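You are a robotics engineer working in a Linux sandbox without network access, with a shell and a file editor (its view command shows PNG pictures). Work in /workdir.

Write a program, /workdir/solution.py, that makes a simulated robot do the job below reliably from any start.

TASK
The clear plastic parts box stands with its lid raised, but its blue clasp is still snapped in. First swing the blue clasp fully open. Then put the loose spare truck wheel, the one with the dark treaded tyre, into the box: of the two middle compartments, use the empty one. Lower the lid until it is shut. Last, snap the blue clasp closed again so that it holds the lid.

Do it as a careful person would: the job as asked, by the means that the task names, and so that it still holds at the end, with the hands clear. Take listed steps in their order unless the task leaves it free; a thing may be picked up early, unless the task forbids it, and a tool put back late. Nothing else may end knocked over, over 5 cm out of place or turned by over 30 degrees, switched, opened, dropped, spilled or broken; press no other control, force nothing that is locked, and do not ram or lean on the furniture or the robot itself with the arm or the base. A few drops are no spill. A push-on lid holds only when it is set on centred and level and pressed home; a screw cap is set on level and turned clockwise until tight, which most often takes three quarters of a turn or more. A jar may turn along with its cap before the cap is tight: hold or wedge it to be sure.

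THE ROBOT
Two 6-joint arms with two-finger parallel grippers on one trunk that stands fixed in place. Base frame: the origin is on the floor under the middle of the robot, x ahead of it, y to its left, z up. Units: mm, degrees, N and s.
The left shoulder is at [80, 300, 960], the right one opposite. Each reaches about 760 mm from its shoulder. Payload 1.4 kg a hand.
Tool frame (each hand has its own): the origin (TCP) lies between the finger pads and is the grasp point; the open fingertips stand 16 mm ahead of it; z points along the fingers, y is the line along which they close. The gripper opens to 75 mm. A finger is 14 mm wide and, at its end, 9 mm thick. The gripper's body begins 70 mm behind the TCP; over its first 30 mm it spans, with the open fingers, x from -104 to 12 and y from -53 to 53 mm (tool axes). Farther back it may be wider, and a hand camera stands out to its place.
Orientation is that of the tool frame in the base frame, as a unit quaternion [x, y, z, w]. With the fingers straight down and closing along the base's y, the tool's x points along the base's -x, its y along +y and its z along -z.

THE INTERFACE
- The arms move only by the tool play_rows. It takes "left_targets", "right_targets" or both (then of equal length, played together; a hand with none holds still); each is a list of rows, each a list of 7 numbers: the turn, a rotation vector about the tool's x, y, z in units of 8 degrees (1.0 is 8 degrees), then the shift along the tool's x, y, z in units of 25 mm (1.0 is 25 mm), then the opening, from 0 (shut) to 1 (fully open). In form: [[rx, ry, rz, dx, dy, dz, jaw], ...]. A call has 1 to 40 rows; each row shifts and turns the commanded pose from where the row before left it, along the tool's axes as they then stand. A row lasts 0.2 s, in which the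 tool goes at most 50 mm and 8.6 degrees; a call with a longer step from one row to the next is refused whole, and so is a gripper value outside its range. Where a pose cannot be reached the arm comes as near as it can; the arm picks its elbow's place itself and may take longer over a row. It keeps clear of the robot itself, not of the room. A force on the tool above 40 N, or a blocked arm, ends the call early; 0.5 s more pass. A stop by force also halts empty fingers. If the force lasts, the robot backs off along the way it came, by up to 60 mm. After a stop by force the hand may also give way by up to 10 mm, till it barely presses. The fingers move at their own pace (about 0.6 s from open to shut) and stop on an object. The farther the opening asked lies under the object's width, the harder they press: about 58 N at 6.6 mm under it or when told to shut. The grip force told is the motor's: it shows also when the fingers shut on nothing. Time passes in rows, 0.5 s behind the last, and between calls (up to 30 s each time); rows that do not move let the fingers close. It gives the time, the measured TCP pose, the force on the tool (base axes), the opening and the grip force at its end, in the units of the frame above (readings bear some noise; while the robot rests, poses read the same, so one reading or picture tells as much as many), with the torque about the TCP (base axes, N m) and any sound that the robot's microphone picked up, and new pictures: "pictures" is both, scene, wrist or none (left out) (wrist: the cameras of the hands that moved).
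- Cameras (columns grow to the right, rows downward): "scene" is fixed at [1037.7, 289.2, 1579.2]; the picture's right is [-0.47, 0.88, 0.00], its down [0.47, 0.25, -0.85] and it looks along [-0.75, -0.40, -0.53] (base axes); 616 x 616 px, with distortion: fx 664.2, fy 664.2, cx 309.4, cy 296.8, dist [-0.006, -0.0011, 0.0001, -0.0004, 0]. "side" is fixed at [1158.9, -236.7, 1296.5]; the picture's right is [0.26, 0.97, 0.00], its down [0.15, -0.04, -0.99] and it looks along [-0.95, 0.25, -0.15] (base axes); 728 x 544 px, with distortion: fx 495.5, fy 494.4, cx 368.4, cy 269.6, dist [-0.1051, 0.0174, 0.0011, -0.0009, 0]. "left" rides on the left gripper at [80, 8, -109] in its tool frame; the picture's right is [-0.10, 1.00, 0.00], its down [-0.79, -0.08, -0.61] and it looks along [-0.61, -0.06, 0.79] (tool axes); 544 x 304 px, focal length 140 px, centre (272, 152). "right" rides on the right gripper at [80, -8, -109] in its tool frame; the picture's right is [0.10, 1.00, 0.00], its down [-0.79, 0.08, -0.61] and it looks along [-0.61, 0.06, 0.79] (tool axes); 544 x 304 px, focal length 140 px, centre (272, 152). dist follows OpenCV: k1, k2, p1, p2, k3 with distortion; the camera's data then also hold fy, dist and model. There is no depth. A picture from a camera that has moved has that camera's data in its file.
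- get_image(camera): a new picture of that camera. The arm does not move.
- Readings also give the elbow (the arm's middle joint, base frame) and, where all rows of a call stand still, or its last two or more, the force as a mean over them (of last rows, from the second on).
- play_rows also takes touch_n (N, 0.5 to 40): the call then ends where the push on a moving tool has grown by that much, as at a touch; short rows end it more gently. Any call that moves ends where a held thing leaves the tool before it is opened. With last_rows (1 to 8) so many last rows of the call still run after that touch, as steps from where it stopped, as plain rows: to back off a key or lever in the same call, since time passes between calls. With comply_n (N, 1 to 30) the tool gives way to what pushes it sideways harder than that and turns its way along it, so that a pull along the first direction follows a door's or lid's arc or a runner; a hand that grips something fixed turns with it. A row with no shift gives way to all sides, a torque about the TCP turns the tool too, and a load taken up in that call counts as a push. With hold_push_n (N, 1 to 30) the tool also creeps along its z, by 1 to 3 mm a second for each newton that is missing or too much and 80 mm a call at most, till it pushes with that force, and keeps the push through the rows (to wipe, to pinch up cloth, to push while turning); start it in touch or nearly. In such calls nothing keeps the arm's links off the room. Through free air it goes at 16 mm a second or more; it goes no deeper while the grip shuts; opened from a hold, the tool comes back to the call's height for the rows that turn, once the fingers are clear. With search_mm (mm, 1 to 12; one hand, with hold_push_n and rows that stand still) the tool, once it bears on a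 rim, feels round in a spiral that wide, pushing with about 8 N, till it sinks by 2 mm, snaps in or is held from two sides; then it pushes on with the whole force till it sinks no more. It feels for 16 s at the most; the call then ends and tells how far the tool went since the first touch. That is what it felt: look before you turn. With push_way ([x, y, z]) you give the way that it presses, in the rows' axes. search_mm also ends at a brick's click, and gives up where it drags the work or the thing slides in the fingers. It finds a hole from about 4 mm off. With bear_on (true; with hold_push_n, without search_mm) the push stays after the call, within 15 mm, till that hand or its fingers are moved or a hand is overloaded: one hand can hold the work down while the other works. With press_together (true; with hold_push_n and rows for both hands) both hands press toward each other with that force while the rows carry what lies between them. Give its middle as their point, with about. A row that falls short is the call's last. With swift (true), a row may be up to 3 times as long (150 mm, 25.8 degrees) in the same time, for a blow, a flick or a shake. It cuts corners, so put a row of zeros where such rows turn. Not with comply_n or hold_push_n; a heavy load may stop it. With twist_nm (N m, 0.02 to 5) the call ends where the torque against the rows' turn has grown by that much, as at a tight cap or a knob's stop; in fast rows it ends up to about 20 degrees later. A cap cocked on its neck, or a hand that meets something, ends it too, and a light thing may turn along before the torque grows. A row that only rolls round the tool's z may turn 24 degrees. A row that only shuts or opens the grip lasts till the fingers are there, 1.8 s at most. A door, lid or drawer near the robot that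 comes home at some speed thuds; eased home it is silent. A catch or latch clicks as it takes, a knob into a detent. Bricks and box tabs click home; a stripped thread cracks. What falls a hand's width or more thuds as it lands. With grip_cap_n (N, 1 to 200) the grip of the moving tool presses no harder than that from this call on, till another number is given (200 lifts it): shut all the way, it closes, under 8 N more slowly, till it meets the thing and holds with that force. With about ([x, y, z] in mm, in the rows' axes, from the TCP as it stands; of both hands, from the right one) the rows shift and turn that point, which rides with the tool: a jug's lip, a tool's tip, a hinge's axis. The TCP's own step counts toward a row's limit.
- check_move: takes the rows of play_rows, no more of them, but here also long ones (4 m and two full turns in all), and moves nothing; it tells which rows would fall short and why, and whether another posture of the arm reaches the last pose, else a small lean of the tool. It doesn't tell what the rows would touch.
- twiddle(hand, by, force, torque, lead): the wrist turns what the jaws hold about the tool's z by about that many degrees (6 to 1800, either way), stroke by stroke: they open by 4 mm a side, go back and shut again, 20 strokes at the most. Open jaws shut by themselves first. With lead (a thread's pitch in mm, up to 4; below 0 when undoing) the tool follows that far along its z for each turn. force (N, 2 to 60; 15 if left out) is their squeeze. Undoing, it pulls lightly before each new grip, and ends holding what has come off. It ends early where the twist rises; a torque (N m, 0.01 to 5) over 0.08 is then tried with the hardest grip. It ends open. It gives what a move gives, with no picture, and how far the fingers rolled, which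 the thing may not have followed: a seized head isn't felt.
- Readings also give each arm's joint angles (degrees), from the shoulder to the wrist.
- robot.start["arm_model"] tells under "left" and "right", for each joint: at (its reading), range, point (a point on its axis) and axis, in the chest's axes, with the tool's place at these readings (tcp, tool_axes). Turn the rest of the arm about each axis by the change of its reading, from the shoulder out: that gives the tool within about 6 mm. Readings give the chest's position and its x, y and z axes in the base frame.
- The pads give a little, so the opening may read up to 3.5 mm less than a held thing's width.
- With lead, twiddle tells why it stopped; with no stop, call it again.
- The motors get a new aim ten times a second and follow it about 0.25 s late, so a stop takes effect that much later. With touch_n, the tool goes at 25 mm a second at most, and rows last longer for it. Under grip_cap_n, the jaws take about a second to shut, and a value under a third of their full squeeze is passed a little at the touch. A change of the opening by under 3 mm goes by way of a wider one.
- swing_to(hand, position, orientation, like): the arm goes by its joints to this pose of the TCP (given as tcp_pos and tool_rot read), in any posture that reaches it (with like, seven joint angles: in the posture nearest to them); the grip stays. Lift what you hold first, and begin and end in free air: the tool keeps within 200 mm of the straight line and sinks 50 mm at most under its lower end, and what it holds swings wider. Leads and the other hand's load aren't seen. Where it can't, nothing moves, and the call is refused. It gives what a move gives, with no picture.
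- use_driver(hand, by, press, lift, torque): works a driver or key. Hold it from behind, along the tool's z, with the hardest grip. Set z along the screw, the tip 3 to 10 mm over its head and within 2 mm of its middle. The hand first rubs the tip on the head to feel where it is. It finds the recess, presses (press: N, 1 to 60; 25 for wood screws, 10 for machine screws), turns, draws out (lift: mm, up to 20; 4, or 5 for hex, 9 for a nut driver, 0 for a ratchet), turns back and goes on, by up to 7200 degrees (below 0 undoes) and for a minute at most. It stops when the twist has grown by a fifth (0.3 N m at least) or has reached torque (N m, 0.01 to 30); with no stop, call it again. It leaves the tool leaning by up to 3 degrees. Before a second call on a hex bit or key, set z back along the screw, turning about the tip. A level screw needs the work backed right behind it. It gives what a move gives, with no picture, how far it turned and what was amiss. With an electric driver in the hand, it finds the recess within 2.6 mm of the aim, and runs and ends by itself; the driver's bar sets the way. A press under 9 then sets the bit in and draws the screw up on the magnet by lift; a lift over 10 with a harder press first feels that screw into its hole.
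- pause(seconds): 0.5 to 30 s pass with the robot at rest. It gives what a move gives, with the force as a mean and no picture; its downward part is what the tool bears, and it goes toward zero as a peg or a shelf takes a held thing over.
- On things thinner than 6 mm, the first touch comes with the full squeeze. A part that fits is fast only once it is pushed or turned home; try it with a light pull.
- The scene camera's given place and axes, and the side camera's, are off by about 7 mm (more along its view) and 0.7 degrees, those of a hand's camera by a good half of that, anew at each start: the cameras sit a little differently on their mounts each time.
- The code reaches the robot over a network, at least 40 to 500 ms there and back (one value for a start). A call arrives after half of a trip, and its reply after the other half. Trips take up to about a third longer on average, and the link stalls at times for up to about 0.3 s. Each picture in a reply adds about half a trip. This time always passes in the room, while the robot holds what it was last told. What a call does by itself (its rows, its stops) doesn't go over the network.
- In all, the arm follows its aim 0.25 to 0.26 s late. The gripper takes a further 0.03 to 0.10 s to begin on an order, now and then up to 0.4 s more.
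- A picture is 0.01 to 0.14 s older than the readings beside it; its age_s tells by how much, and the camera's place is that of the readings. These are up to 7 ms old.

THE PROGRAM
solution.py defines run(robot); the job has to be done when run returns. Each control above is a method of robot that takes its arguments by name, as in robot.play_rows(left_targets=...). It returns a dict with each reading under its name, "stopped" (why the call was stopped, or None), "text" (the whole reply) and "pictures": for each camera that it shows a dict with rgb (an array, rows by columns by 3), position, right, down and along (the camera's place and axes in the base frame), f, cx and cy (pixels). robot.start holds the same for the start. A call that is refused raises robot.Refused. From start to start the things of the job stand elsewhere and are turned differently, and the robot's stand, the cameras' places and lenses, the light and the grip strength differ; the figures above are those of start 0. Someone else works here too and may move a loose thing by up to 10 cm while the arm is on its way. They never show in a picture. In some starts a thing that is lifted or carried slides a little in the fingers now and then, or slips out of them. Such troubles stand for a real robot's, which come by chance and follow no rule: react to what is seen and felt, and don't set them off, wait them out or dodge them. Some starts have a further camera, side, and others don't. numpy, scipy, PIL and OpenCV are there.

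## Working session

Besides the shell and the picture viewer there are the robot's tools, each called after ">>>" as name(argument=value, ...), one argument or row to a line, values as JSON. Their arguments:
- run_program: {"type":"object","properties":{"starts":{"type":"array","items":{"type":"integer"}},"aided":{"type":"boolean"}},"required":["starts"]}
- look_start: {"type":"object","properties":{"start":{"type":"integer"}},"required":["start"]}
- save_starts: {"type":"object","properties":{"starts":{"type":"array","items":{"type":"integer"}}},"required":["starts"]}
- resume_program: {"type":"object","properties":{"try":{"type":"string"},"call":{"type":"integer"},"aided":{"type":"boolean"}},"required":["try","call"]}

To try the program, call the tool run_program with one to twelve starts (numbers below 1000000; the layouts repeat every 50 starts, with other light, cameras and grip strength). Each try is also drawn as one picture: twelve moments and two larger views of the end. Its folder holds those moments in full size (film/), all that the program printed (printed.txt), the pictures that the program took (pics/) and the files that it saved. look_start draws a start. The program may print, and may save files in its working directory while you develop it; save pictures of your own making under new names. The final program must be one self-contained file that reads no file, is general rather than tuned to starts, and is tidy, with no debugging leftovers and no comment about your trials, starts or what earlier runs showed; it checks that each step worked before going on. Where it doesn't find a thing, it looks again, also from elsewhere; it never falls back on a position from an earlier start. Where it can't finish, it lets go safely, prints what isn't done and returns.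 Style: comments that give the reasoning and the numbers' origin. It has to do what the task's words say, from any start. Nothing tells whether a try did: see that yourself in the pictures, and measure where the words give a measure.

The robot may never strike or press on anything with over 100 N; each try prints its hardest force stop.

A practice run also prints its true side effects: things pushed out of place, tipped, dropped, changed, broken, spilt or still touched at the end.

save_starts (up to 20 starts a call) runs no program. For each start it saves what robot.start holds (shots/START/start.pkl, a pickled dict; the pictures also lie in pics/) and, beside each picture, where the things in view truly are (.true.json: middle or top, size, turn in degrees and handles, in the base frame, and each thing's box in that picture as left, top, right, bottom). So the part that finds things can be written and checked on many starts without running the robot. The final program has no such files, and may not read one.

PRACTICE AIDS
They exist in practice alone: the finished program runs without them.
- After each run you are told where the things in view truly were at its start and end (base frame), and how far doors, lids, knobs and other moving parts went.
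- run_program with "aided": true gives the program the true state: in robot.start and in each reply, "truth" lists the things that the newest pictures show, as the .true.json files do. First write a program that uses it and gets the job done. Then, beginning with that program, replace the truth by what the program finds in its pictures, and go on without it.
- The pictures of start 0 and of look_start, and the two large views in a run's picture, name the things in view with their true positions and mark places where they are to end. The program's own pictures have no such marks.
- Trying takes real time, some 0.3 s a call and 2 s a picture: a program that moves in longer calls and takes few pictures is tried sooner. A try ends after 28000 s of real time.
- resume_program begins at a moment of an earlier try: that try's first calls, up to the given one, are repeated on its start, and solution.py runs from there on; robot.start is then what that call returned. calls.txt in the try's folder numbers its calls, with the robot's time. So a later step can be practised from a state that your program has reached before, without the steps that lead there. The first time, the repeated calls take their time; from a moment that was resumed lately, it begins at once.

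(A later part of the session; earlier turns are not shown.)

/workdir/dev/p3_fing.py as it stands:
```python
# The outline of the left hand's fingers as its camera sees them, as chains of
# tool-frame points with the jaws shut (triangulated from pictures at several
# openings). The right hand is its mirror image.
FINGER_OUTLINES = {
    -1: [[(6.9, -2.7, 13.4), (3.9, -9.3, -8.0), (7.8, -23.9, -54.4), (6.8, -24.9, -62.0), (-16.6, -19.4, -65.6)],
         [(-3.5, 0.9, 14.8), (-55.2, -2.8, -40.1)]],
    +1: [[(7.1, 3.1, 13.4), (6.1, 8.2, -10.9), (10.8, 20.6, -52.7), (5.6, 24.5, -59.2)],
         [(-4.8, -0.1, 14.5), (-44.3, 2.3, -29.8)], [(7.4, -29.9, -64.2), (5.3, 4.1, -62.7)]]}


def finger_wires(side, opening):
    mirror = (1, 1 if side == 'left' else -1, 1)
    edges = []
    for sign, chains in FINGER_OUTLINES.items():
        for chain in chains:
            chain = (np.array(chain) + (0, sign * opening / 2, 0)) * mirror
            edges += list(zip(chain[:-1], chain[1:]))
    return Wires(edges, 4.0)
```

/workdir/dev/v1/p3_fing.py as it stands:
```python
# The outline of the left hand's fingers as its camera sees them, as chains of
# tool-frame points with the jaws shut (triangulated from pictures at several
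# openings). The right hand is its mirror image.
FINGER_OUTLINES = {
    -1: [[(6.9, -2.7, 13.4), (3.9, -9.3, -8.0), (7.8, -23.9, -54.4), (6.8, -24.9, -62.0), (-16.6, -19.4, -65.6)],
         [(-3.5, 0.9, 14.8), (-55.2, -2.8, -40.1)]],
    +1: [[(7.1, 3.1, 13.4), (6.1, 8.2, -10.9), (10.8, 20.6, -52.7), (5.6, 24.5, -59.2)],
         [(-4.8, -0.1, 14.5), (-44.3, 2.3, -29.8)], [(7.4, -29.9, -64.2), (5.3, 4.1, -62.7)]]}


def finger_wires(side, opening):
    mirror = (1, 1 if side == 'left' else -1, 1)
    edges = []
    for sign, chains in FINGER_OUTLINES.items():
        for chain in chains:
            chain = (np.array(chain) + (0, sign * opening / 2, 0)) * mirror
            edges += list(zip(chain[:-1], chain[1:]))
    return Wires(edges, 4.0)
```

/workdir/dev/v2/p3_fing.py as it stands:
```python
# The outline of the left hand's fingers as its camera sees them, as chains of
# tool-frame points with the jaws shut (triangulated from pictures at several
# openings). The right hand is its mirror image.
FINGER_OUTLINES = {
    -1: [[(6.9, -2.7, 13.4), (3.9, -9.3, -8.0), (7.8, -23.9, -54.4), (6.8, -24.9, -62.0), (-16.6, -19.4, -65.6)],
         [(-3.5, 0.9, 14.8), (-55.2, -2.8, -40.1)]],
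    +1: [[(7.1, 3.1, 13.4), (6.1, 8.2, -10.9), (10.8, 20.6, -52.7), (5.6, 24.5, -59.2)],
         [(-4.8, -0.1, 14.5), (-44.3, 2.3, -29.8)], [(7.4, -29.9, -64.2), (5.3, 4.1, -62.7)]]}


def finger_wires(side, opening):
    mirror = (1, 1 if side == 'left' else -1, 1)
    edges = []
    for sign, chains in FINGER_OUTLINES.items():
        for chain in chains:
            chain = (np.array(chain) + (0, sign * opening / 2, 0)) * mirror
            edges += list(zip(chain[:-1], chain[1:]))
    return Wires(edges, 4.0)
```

>>> run_program(
  starts=[247,243,223,208,242,216],
  aided=true,
)

```text
start 247: the program ran to its end; ended at 579 s after 213 calls; force stops 0; side effects: parts box was pushed out of place; picture: runs/019_start247/film.png
truly, at the start (base frame, mm): parts box clasp middle [439.0, 103.0, 891.0], turned to 0.0 degrees (shut 0.0, open 70.0); spare truck wheel middle [580.0, 270.0, 874.0], turned 17.0 degrees; middle right compartment top [524.0, -24.0, 863.0], turned -148.0 degrees; parts box lid middle [632.0, -112.0, 1042.0], turned to 85.0 degrees (shut 0.0, open 105.0); washer middle [476.0, 91.0, 865.0], turned -147.0 degrees; nut middle [561.0, 129.0, 868.0], turned -147.0 degrees; nut middle [550.0, 104.0, 868.0], turned -122.0 degrees; washer middle [473.0, 57.0, 865.0], turned -147.0 degrees; nut middle [540.0, 78.0, 868.0], turned -97.0 degrees; washer middle [471.0, 22.0, 865.0], turned -147.0 degrees; blue spare wheel hub middle [648.0, -82.0, 873.0], turned -127.0 degrees; ball bearing middle [608.0, 41.0, 867.0], turned -147.0 degrees; clear parts box middle [562.0, 0.0, 878.0], turned -148.0 degrees; sponge middle [745.0, -300.0, 876.0]; ball bearing middle [594.0, 8.0, 867.0], turned -147.0 degrees; grey spare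 wheel hub middle [653.0, -32.0, 873.0], turned -147.0 degrees
truly, at the end (base frame, mm): parts box clasp middle [408.0, 107.0, 891.0], turned to 0.0 degrees (shut 0.0, open 70.0); spare truck wheel middle [486.0, 136.0, 897.0], turned 150.0 degrees; middle right compartment top [538.0, 27.0, 863.0], turned -124.0 degrees; parts box lid middle [665.0, -4.0, 1041.0], turned to 81.8 degrees (shut 0.0, open 105.0); nut middle [515.0, 184.0, 868.0], turned -126.0 degrees; washer middle [449.0, 112.0, 865.0], turned -123.0 degrees; nut middle [520.0, 158.0, 868.0], turned -97.0 degrees; nut middle [521.0, 121.0, 868.0], turned -73.0 degrees; washer middle [460.0, 80.0, 865.0], turned -122.0 degrees
truly, parts that move: parts box clasp turns from 0 (shut) to 70 (open) degrees: 0 at the start, 0 to 0 on the way, 0 at the end; parts box lid turns from 0 (shut) to 105 (open) degrees: 85 at the start, 81.8 to 85 on the way, 81.8 at the end
Trying to stow: staged drop.
Trying to stow: staged drop.
Trying to stow: staged drop.
Trying to stow: the wheel is out of reach.
Trying to stow: the wheel is out of reach.
Trying to stow: the fingers missed the wheel.
Trying to stow: the fingers missed the wheel.
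Trying to stow: the fingers missed the wheel.

start 243: the program ran to its end; ended at 649 s after 216 calls; force stops 0; side effects: none; picture: runs/019_start243/film.png
truly, at the start (base frame, mm): parts box clasp middle [407.0, 10.0, 891.0], turned to 0.0 degrees (shut 0.0, open 70.0); spare truck wheel middle [550.0, 187.0, 874.0], turned 66.0 degrees; middle right compartment top [492.0, -117.0, 863.0], turned -148.0 degrees; parts box lid middle [600.0, -205.0, 1042.0], turned to 85.0 degrees (shut 0.0, open 105.0); washer middle [439.0, -71.0, 865.0], turned -147.0 degrees; clear parts box middle [530.0, -93.0, 878.0], turned -148.0 degrees; blue spare wheel hub middle [616.0, -175.0, 873.0], turned -127.0 degrees; washer middle [441.0, -36.0, 865.0], turned -147.0 degrees; ball bearing middle [562.0, -85.0, 867.0], turned -147.0 degrees; grey spare wheel hub middle [621.0, -125.0, 873.0], turned -147.0 degrees; nut middle [529.0, 36.0, 868.0], turned -147.0 degrees; washer middle [444.0, -2.0, 865.0], turned -147.0 degrees; ball bearing middle [576.0, -52.0, 867.0], turned -147.0 degrees; nut middle [508.0, -15.0, 868.0], turned -97.0 degrees; nut middle [518.0, 11.0, 868.0], turned -122.0 degrees; sponge middle [745.0, -300.0, 876.0]
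truly, at the end (base frame, mm): parts box clasp middle [407.0, 6.0, 891.0], turned to 0.0 degrees (shut 0.0, open 70.0); spare truck wheel middle [516.0, -12.0, 892.0], turned 123.0 degrees; middle right compartment top [493.0, -121.0, 863.0], turned -148.0 degrees; parts box lid middle [601.0, -208.0, 1042.0], turned to 84.6 degrees (shut 0.0, open 105.0); washer middle [440.0, -74.0, 865.0], turned -146.0 degrees; clear parts box middle [531.0, -97.0, 878.0], turned -148.0 degrees; blue spare wheel hub middle [618.0, -177.0, 873.0], turned -126.0 degrees; washer middle [442.0, -40.0, 865.0], turned -146.0 degrees
truly, parts that move: parts box clasp turns from 0 (shut) to 70 (open) degrees: 0 at the start, 0 to 0 on the way, 0 at the end; parts box lid turns from 0 (shut) to 105 (open) degrees: 85 at the start, 84.6 to 85 on the way, 84.6 at the end
Trying to stow: staged drop.
Trying to stow: the wheel is out of reach.
Trying to stow: the wheel is not where it was.
Trying to stow: the wheel is not where it was.
Trying to stow: the wheel is not where it was.
Trying to stow: the wheel is not where it was.
Trying to stow: the wheel is not where it was.
Trying to stow: staged drop.

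start 223: the program ran to its end; ended at 212 s after 85 calls; force stops 0; side effects: none; picture: runs/019_start223/film.png
truly, at the start (base frame, mm): parts box clasp middle [357.0, -25.0, 891.0], turned to 0.0 degrees (shut 0.0, open 70.0); spare truck wheel middle [436.0, 127.0, 874.0], turned -120.0 degrees; middle right compartment top [442.0, -152.0, 863.0], turned -148.0 degrees; parts box lid middle [550.0, -240.0, 1042.0], turned to 85.0 degrees (shut 0.0, open 105.0); washer middle [389.0, -106.0, 865.0], turned -147.0 degrees; washer middle [391.0, -71.0, 865.0], turned -147.0 degrees; clear parts box middle [480.0, -128.0, 878.0], turned -148.0 degrees; ball bearing middle [512.0, -120.0, 867.0], turned -147.0 degrees; blue spare wheel hub middle [566.0, -210.0, 873.0], turned -127.0 degrees; washer middle [394.0, -37.0, 865.0], turned -147.0 degrees; nut middle [458.0, -50.0, 868.0], turned -97.0 degrees; grey spare wheel hub middle [571.0, -160.0, 873.0], turned -147.0 degrees; ball bearing middle [526.0, -87.0, 867.0], turned -147.0 degrees; nut middle [479.0, 1.0, 868.0], turned -147.0 degrees; nut middle [468.0, -24.0, 868.0], turned -122.0 degrees; white USB test lamp middle [697.0, 103.0, 864.0], turned 105.0 degrees
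truly, at the end (base frame, mm): parts box clasp middle [358.0, -24.0, 891.0], turned to 0.0 degrees (shut 0.0, open 70.0); spare truck wheel middle [448.0, -150.0, 878.0], turned -6.0 degrees; middle right compartment top [442.0, -151.0, 863.0], turned -148.0 degrees; parts box lid middle [549.0, -239.0, 1042.0], turned to 84.7 degrees (shut 0.0, open 105.0); washer middle [390.0, -104.0, 865.0], turned -147.0 degrees; blue spare wheel hub middle [566.0, -209.0, 873.0], turned -127.0 degrees; clear parts box middle [480.0, -127.0, 878.0], turned -148.0 degrees; washer middle [392.0, -70.0, 865.0], turned -147.0 degrees; ball bearing middle [512.0, -119.0, 867.0], turned -147.0 degrees; grey spare wheel hub middle [571.0, -159.0, 873.0], turned -147.0 degrees; failed grey print with shifted layers middle [656.0, 581.0, 867.0], turned 164.0 degrees; washer middle [394.0, -36.0, 865.0], turned -147.0 degrees; nut middle [460.0, -52.0, 868.0], turned -97.0 degrees
truly, parts that move: parts box clasp turns from 0 (shut) to 70 (open) degrees: 0 at the start, 0 to 0 on the way, 0 at the end; parts box lid turns from 0 (shut) to 105 (open) degrees: 85 at the start, 84.7 to 85 on the way, 84.7 at the end
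Trying to stow: staged drop.
Trying to stow: staged drop.
STOWED

start 208: the program ran to its end; ended at 124 s after 40 calls; force stops 0; side effects: none; picture: runs/019_start208/film.png
truly, at the start (base frame, mm): parts box clasp middle [453.0, 53.0, 891.0], turned to 0.0 degrees (shut 0.0, open 70.0); spare truck wheel middle [519.0, 243.0, 874.0], turned -64.0 degrees; middle right compartment top [538.0, -74.0, 863.0], turned -148.0 degrees; parts box lid middle [646.0, -162.0, 1042.0], turned to 85.0 degrees (shut 0.0, open 105.0); washer middle [490.0, 41.0, 865.0], turned -147.0 degrees; nut middle [575.0, 79.0, 868.0], turned -147.0 degrees; washer middle [485.0, -28.0, 865.0], turned -147.0 degrees; nut middle [564.0, 54.0, 868.0], turned -122.0 degrees; washer middle [487.0, 7.0, 865.0], turned -147.0 degrees; clear parts box middle [576.0, -50.0, 878.0], turned -148.0 degrees; blue spare wheel hub middle [662.0, -132.0, 873.0], turned -127.0 degrees; nut middle [554.0, 28.0, 868.0], turned -97.0 degrees; ball bearing middle [608.0, -42.0, 867.0], turned -147.0 degrees; grey spare wheel hub middle [667.0, -82.0, 873.0], turned -147.0 degrees; sponge middle [745.0, -350.0, 876.0]; ball bearing middle [622.0, -9.0, 867.0], turned -147.0 degrees
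truly, at the end (base frame, mm): parts box clasp middle [453.0, 53.0, 891.0], turned to 0.0 degrees (shut 0.0, open 70.0); spare truck wheel middle [543.0, -61.0, 878.0], turned -79.0 degrees; middle right compartment top [538.0, -74.0, 863.0], turned -148.0 degrees; parts box lid middle [646.0, -162.0, 1042.0], turned to 85.0 degrees (shut 0.0, open 105.0)
truly, parts that move: parts box clasp turns from 0 (shut) to 70 (open) degrees: 0 at the start, 0 to 0 on the way, 0 at the end; parts box lid turns from 0 (shut) to 105 (open) degrees: 85 at the start, 85 to 85 on the way, 85 at the end
Trying to stow: staged drop.
STOWED

start 242: the program ran to its end; ended at 462 s after 180 calls; force stops 0; side effects: none; picture: runs/019_start242/film.png
truly, at the start (base frame, mm): parts box clasp middle [457.0, 158.0, 891.0], turned to 0.0 degrees (shut 0.0, open 70.0); spare truck wheel middle [617.0, 388.0, 874.0], turned 92.0 degrees; middle right compartment top [542.0, 31.0, 863.0], turned -148.0 degrees; parts box lid middle [650.0, -57.0, 1042.0], turned to 85.0 degrees (shut 0.0, open 105.0); washer middle [494.0, 146.0, 865.0], turned -147.0 degrees; washer middle [491.0, 112.0, 865.0], turned -147.0 degrees; nut middle [579.0, 184.0, 868.0], turned -147.0 degrees; nut middle [568.0, 159.0, 868.0], turned -122.0 degrees; nut middle [558.0, 133.0, 868.0], turned -97.0 degrees; washer middle [489.0, 77.0, 865.0], turned -147.0 degrees; clear parts box middle [580.0, 55.0, 878.0], turned -148.0 degrees; ball bearing middle [626.0, 96.0, 867.0], turned -147.0 degrees; ball bearing middle [612.0, 63.0, 867.0], turned -147.0 degrees; blue spare wheel hub middle [666.0, -27.0, 873.0], turned -127.0 degrees; grey spare wheel hub middle [671.0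, 23.0, 873.0], turned -147.0 degrees; white USB test lamp middle [797.0, 286.0, 864.0], turned 105.0 degrees
truly, at the end (base frame, mm): parts box clasp middle [451.0, 154.0, 891.0], turned to 0.0 degrees (shut 0.0, open 70.0); spare truck wheel middle [550.0, 31.0, 878.0], turned -92.0 degrees; middle right compartment top [540.0, 30.0, 863.0], turned -146.0 degrees; parts box lid middle [649.0, -53.0, 1042.0], turned to 84.1 degrees (shut 0.0, open 105.0); washer middle [488.0, 143.0, 865.0], turned -145.0 degrees; nut middle [577.0, 193.0, 868.0], turned -167.0 degrees; washer middle [487.0, 109.0, 865.0], turned -145.0 degrees; nut middle [553.0, 132.0, 868.0], turned -94.0 degrees; nut middle [569.0, 145.0, 868.0], turned -117.0 degrees; washer middle [486.0, 74.0, 865.0], turned -145.0 degrees
truly, parts that move: parts box clasp turns from 0 (shut) to 70 (open) degrees: 0 at the start, 0 to 0 on the way, 0 at the end; parts box lid turns from 0 (shut) to 105 (open) degrees: 85 at the start, 84.1 to 85 on the way, 84.1 at the end
Trying to stow: staged drop.
Trying to stow: staged drop.
Trying to stow: staged drop.
STOWED

start 216: the program ran to its end; ended at 139 s after 44 calls; force stops 0; side effects: none; picture: runs/019_start216/film.png
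truly, at the start (base frame, mm): parts box clasp middle [407.0, -92.0, 891.0], turned to 0.0 degrees (shut 0.0, open 70.0); spare truck wheel middle [516.0, 51.0, 874.0], turned 166.0 degrees; middle right compartment top [492.0, -219.0, 863.0], turned -148.0 degrees; parts box lid middle [600.0, -307.0, 1042.0], turned to 85.0 degrees (shut 0.0, open 105.0); washer middle [439.0, -173.0, 865.0], turned -147.0 degrees; washer middle [441.0, -138.0, 865.0], turned -147.0 degrees; clear parts box middle [530.0, -195.0, 878.0], turned -148.0 degrees; ball bearing middle [562.0, -187.0, 867.0], turned -147.0 degrees; washer middle [444.0, -104.0, 865.0], turned -147.0 degrees; nut middle [508.0, -117.0, 868.0], turned -97.0 degrees; blue spare wheel hub middle [616.0, -277.0, 873.0], turned -127.0 degrees; ball bearing middle [576.0, -154.0, 867.0], turned -147.0 degrees; grey spare wheel hub middle [621.0, -227.0, 873.0], turned -147.0 degrees; nut middle [518.0, -91.0, 868.0], turned -122.0 degrees; nut middle [529.0, -66.0, 868.0], turned -147.0 degrees; sponge middle [745.0, -350.0, 876.0]
truly, at the end (base frame, mm): parts box clasp middle [407.0, -92.0, 891.0], turned to 0.0 degrees (shut 0.0, open 70.0); spare truck wheel middle [500.0, -211.0, 878.0], turned 126.0 degrees; middle right compartment top [492.0, -219.0, 863.0], turned -148.0 degrees; parts box lid middle [600.0, -307.0, 1042.0], turned to 85.0 degrees (shut 0.0, open 105.0); washer middle [439.0, -173.0, 865.0], turned -147.0 degrees; washer middle [441.0, -138.0, 865.0], turned -147.0 degrees; clear parts box middle [530.0, -195.0, 878.0], turned -148.0 degrees; washer middle [444.0, -104.0, 865.0], turned -147.0 degrees; blue spare wheel hub middle [616.0, -277.0, 873.0], turned -127.0 degrees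; ball bearing middle [562.0, -187.0, 867.0], turned -147.0 degrees; nut middle [508.0, -117.0, 868.0], turned -97.0 degrees; grey spare wheel hub middle [621.0, -227.0, 873.0], turned -147.0 degrees; ball bearing middle [576.0, -154.0, 867.0], turned -147.0 degrees; nut middle [518.0, -91.0, 868.0], turned -122.0 degrees
truly, parts that move: parts box clasp turns from 0 (shut) to 70 (open) degrees: 0 at the start, 0 to 0 on the way, 0 at the end; parts box lid turns from 0 (shut) to 105 (open) degrees: 85 at the start, 85 to 85 on the way, 85 at the end
Trying to stow: staged drop.
STOWED
```

```bash
cd /workdir && for s in 247 243 223 242 208; do echo == $s; grep "INJECT\|FALLEN\|pick\|grip (. 0 35\|RAISED" runs/019_start$s/dbg.txt | grep -v "stow_wheel RAISED\|carry RAISED" | sed 's/| c 0.0 l [0-9.]* box//; s/  */ /g' | cut -c1-170; done
```

```text
== 247
19 grip (L 0 35 6) -> None w 59.9
INJECT at [ 99.8 -50. 69.9]
23 grip (L 0 35 6) -> None w 0.1
 pick left 16 z [-39. -31. -87.] y [ 62. -79. 0.] at [111.1 -53.3 95. ] gap 52.4
35 FALLEN [107.1 -44.8 26. ] axis [16. 17. 97.] tilt 14 share 0.77 true tilt 14 [562.0, 0.0] -148.0 w [106.7 -44.3 26. ]
 pick left 2547 z [-42. -5. -91.] y [-35. -91. 21.] at [107.1 -44.8 26. ] gap 2.1
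 pick left 3681 z [-18. -19. -97.] y [ 72. -69. 0.] at [200. -70. 16.4] gap 11.9
47 grip (L 0 35 6) -> None w 60.7
65 grip (L 0 35 6) -> None w 59.4
INJECT at [29.5 21.7 74.5]
69 grip (L 0 35 6) -> None w 0.2
 pick left 16 z [-51. -27. -82.] y [ 47. -88. 0.] at [42.4 0.5 95. ] gap 54.6
81 FALLEN [32.9 24.4 48.9] axis [ -2. 0. 100.] tilt 1 share 0.88 true tilt 0 [558.0, 4.0] -147.0 w [32.4 24.2 49. ]
 pick left 4356 z [-45. -21. -87.] y [ 43. -91. 0.] at [32.9 24.4 48.9] gap 7.5
 pick left 3743 z [-34. -36. -87.] y [ 72. -69. 0.] at [200. -85. 16.] gap 10.5
90 grip (L 0 35 6) -> None w 59.8
106 grip (L 0 35 6) -> None w 59.5
INJECT at [107.2 -28.5 70.1]
110 grip (L 0 35 6) -> None w 0.0
 pick left 16 z [-29. -18. -94.] y [ 54. -84. 0.] at [121.3 -0.1 95. ] gap 53.1
122 FALLEN [106.5 -18.6 38.4] axis [ 8. -95. 29.] tilt 73 share 0.59 true tilt 90 [558.0, 4.0] -147.0 w [108.1 -15.3 34. ]
 pick right 537 z [ 29. -65. -71.] y [96. 16. 24.] at [106.5 -18.6 38.4] gap 4.7
122 retrieve RAISED Failed('the wheel is out of reach')
 pick left 16 z [-29. -18. -94.] y [ 54. -84. 0.] at [121.3 0. 95. ] gap 53.1
134 FALLEN [106.5 -17. 39.3] axis [ 4. -91. 42.] tilt 65 share 0.56 true tilt 90 [558.0, 4.0] -147.0 w [108.1 -15.3 34. ]
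 pick right 581 z [ 29. -65. -71.] y [96. 16. 24.] at [106.5 -17. 39.3] gap 5.5
134 retrieve RAISED Failed('the wheel is out of reach')
 pick left 16 z [-29. -18. -94.] y [ 54. -84. 0.] at [121.4 -0. 95. ] gap 53.1
146 FALLEN [107.3 -15.1 36.4] axis [-26. -36. 90.] tilt 26 share 0.57 true tilt 90 [558.0, 4.0] -147.0 w [108.1 -15.3 34. ]
 pick left 1138 z [-40. -13. -91.] y [ 46. -88. -7.] at [107.3 -15.1 36.4] gap 6.5
 pick left 3598 z [-48. -52. -71.] y [ 63. -76. 12.] at [200. -85. 17.3] gap 6.7
156 grip (L 0 35 6) -> None w 29.7
156 retrieve RAISED Failed('the fingers missed the wheel')
 pick left 16 z [-42. -7. -91.] y [ 18. -98. 0.] at [110.4 -26.7 95. ] gap 54.2
169 FALLEN [108.4 -15.5 34.1] axis [-53. 69. 50.] tilt 60 share 0.51 true tilt 90 [590.0, 36.0] -122.0 w [108.5 -17.1 34. ]
 pick right 673 z [-15. -55. -82.] y [-22. -79. 57.] at [108.4 -15.5 34.1] gap 7.4
 pick right 3419 z [ -8. -70. -71.] y [ 71. -54. 45.] at [200. -55. 30.8] gap 8.6
184 grip (R 0 35 6) -> None w 31.1
184 retrieve RAISED Failed('the fingers missed the wheel')
 pick left 16 z [-33. -9. -94.] y [ 26. -97. 0.] at [125.7 -11.2 95. ] gap 52.1
198 FALLEN [107.1 -24.5 33.4] axis [ -3. -65. 76.] tilt 40 share 0.89 true tilt 39 [593.0, 44.0] -126.0 w [106.2 -25.4 34. ]
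 pick left 639 z [-68. -20. -71.] y [ 65. -60. -45.] at [107.1 -24.5 33.4] gap 1.0
 pick left 1596 z [-63. -33. -71.] y [ 47. -88. 0.] at [200. -85. 26.1] gap 20.0
210 grip (L 0 35 6) -> None w 0.0
210 retrieve RAISED Failed('the fingers missed the wheel')
== 243
20 grip (L 0 35 6) -> None w 59.4
INJECT at [ 6.2 30.2 75.3]
24 grip (L 0 35 6) -> None w 0.1
 pick right 16 z [ -4. -34. -94.] y [ 99. -12. 0.] at [ 5.2 47.7 95. ] gap 53.8
36 FALLEN [-2.1 45.1 34.4] axis [17. 99. 2.] tilt 89 share 0.80 true tilt 90 [530.0, -93.0] -148.0 w [-2.4 45.2 35. ]
 pick right 857 z [ -4. -26. -97.] y [ 99. -15. 0.] at [-2.1 45.1 34.4] gap 6.3
36 retrieve RAISED Failed('the wheel is out of reach')
 pick right 16 z [ -4. -34. -94.] y [ 99. -12. 0.] at [ 5.3 47.7 95. ] gap 53.8
49 FALLEN [-1.9 46.1 34.3] axis [47. 50. 73.] tilt 43 share 0.64 true tilt 90 [530.0, -93.0] -148.0 w [-2.4 45.2 35. ]
 pick right 1594 z [-10. -24. -97.] y [ 84. -54. 4.] at [-1.9 46.1 34.3] gap 8.1
 pick right 2693 z [ -1. -42. -91.] y [ -2. -91. 42.] at [200. -55. 29.5] gap 11.0
58 grip (R 0 35 6) -> None w 65.0
68 wheel_near RAISED Failed('the wheel is not where it was')
86 wheel_near RAISED Failed('the wheel is not where it was')
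102 wheel_near RAISED Failed('the wheel is not where it was')
118 wheel_near RAISED Failed('the wheel is not where it was')
145 wheel_near RAISED Failed('the wheel is not where it was')
 pick left 16 z [-28. -20. -94.] y [ 57. -82. 0.] at [192.4 -93.6 95. ] gap 61.7
171 FALLEN [199.3 -61.4 32.3] axis [-54. -34. 77.] tilt 40 share 0.44 true tilt 90 [530.0, -93.0] -148.0 w [199.6 -59.9 31. ]
 pick left 1189 z [-22. -14. -97.] y [ 54. -84. 0.] at [199.3 -61.4 32.3] gap 26.0
 pick left 3482 z [-58. -41. -71.] y [ 58. -82. 0.] at [200. -85. 20.5] gap 14.4
183 grip (L 0 35 6) -> None w 61.2
208 grip (R 0 35 6) -> None w 59.6
INJECT at [75.5 -3.3 71. ]
212 grip (R 0 35 6) -> None w 0.0
== 223
19 grip (R 0 35 6) -> None w 59.6
INJECT at [ 95.8 -16.7 74.5]
23 grip (R 0 35 6) -> None w 0.0
 pick right 16 z [ 2. -42. -91.] y [100. 5. 0.] at [100.1 -44.9 95. ] gap 52.7
36 FALLEN [ 94.3 -48. 26.1] axis [ -7. 1. 100.] tilt 4 share 0.72 true tilt 180 [480.0, -128.0] -148.0 w [ 94.7 -48.5 26. ]
 pick right 3688 z [ -8. -33. -94.] y [ 84. -53. 12.] at [ 94.3 -48. 26.1] gap 5.7
 pick right 3270 z [ -1. -42. -91.] y [ 93. -33. 14.] at [200. -55. 18.7] gap 8.3
46 grip (R 0 35 6) -> None w 61.5
65 grip (R 0 35 6) -> None w 59.9
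INJECT at [11.6 31.9 75.3]
69 grip (R 0 35 6) -> None w 0.1
 pick right 16 z [ -5. -25. -97.] y [ 98. -18. 0.] at [-1.3 41. 95. ] gap 54.8
82 FALLEN [-2. 39.8 17.4] axis [ -1. -1. 100.] tilt 1 share 0.70 true tilt 180 [480.0, -127.0] -148.0 w [-2.5 39.3 18. ]
== 242
22 grip (L 0 35 6) -> None w 59.1
INJECT at [32.7 5.3 74.5]
26 grip (L 0 35 6) -> None w 0.0
 pick left 16 z [-40. -31. -87.] y [ 61. -79. 0.] at [ 66.4 -28.1 95. ] gap 53.0
38 FALLEN [36. -0.4 48.9] axis [ -0. 1. 100.] tilt 1 share 0.76 true tilt 0 [580.0, 55.0] -148.0 w [36.4 -0.3 49. ]
 pick left 4436 z [-41. -29. -87.] y [ 57. -82. 0.] at [36. -0.4 48.9] gap 13.1
 pick left 3699 z [-29. -41. -87.] y [ 81. -58. 0.] at [200. -85. 15.8] gap 10.3
50 grip (L 0 35 6) -> None w 59.3
69 grip (L 0 35 6) -> None w 59.4
INJECT at [132.6 -41.6 69.2]
73 grip (L 0 35 6) -> None w 0.1
 pick left 16 z [-31. -29. -91.] y [ 69. -72. 0.] at [116. -56.3 95. ] gap 52.7
85 FALLEN [102.7 -39.7 34.2] axis [71. 11. 70.] tilt 45 share 0.59 true tilt 90 [580.0, 55.0] -148.0 w [102.2 -40.3 34. ]
 pick left 645 z [-49. -11. -87.] y [ 49. -85. -17.] at [102.7 -39.7 34.2] gap 3.3
 pick left 3507 z [-10. -14. -98.] y [-57. -80. 17.] at [200. -85. 22.3] gap 12.8
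97 grip (L 0 35 6) -> None w 65.1
118 grip (L 0 35 6) -> None w 59.5
INJECT at [77.5 -8.5 74.2]
122 grip (L 0 35 6) -> None w 0.0
 pick left 16 z [-31. -28. -91.] y [ 67. -74. 0.] at [110.2 -40.7 95. ] gap 52.7
134 FALLEN [100. -39.8 22.3] axis [10. 4. 99.] tilt 6 share 0.65 true tilt 168 [582.0, 54.0] -148.0 w [100. -40.1 23. ]
 pick left 1574 z [-42. -39. -82.] y [ 77. -63. -10.] at [100. -39.8 22.3] gap 0.6
 pick left 3677 z [-29. -41. -87.] y [ 82. -58. 0.] at [200. -85. 17.] gap 11.5
146 grip (L 0 35 6) -> None w 59.8
164 grip (L 0 35 6) -> None w 59.8
== 208
21 grip (L 0 35 6) -> None w 59.5
INJECT at [ 8.6 33.8 75.5]
25 grip (L 0 35 6) -> None w 0.0
 pick right 16 z [ -3. -50. -87.] y [100. -6. 0.] at [ 9.9 35.8 95. ] gap 53.0
37 FALLEN [ 7.9 34.3 17.5] axis [ -3. 1. 100.] tilt 2 share 0.77 true tilt 0 [576.0, -50.0] -148.0 w [ 8.2 33.8 18. ]
```

```bash
cd /workdir; cat mk2.sh; wc -l dev/p*.py dev/v2/p*.py solution.py
```

```text
#!/bin/bash
# ./mk2.sh = with dev hook ; ./mk2.sh final = without
cd /workdir; H=dev/hook2.py; [ "$1" = final ] && H=
cat dev/p1_geom.py dev/p2_view.py dev/p3_fing.py dev/p5_find.py dev/p4_arm.py dev/p6_plan.py dev/p7_job.py $H > solution.py; python3 -m py_compile solution.py
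   153 dev/p1_geom.py
   173 dev/p2_view.py
    20 dev/p3_fing.py
   269 dev/p4_arm.py
   161 dev/p4_arm_old.py
   159 dev/p5_find.py
   128 dev/p6_plan.py
   556 dev/p7_job.py
   153 dev/v2/p1_geom.py
   173 dev/v2/p2_view.py
    20 dev/v2/p3_fing.py
   263 dev/v2/p4_arm.py
   161 dev/v2/p4_arm_old.py
   139 dev/v2/p5_find.py
    84 dev/v2/p6_plan.py
   501 dev/v2/p7_job.py
  1548 solution.py
  4661 total
```

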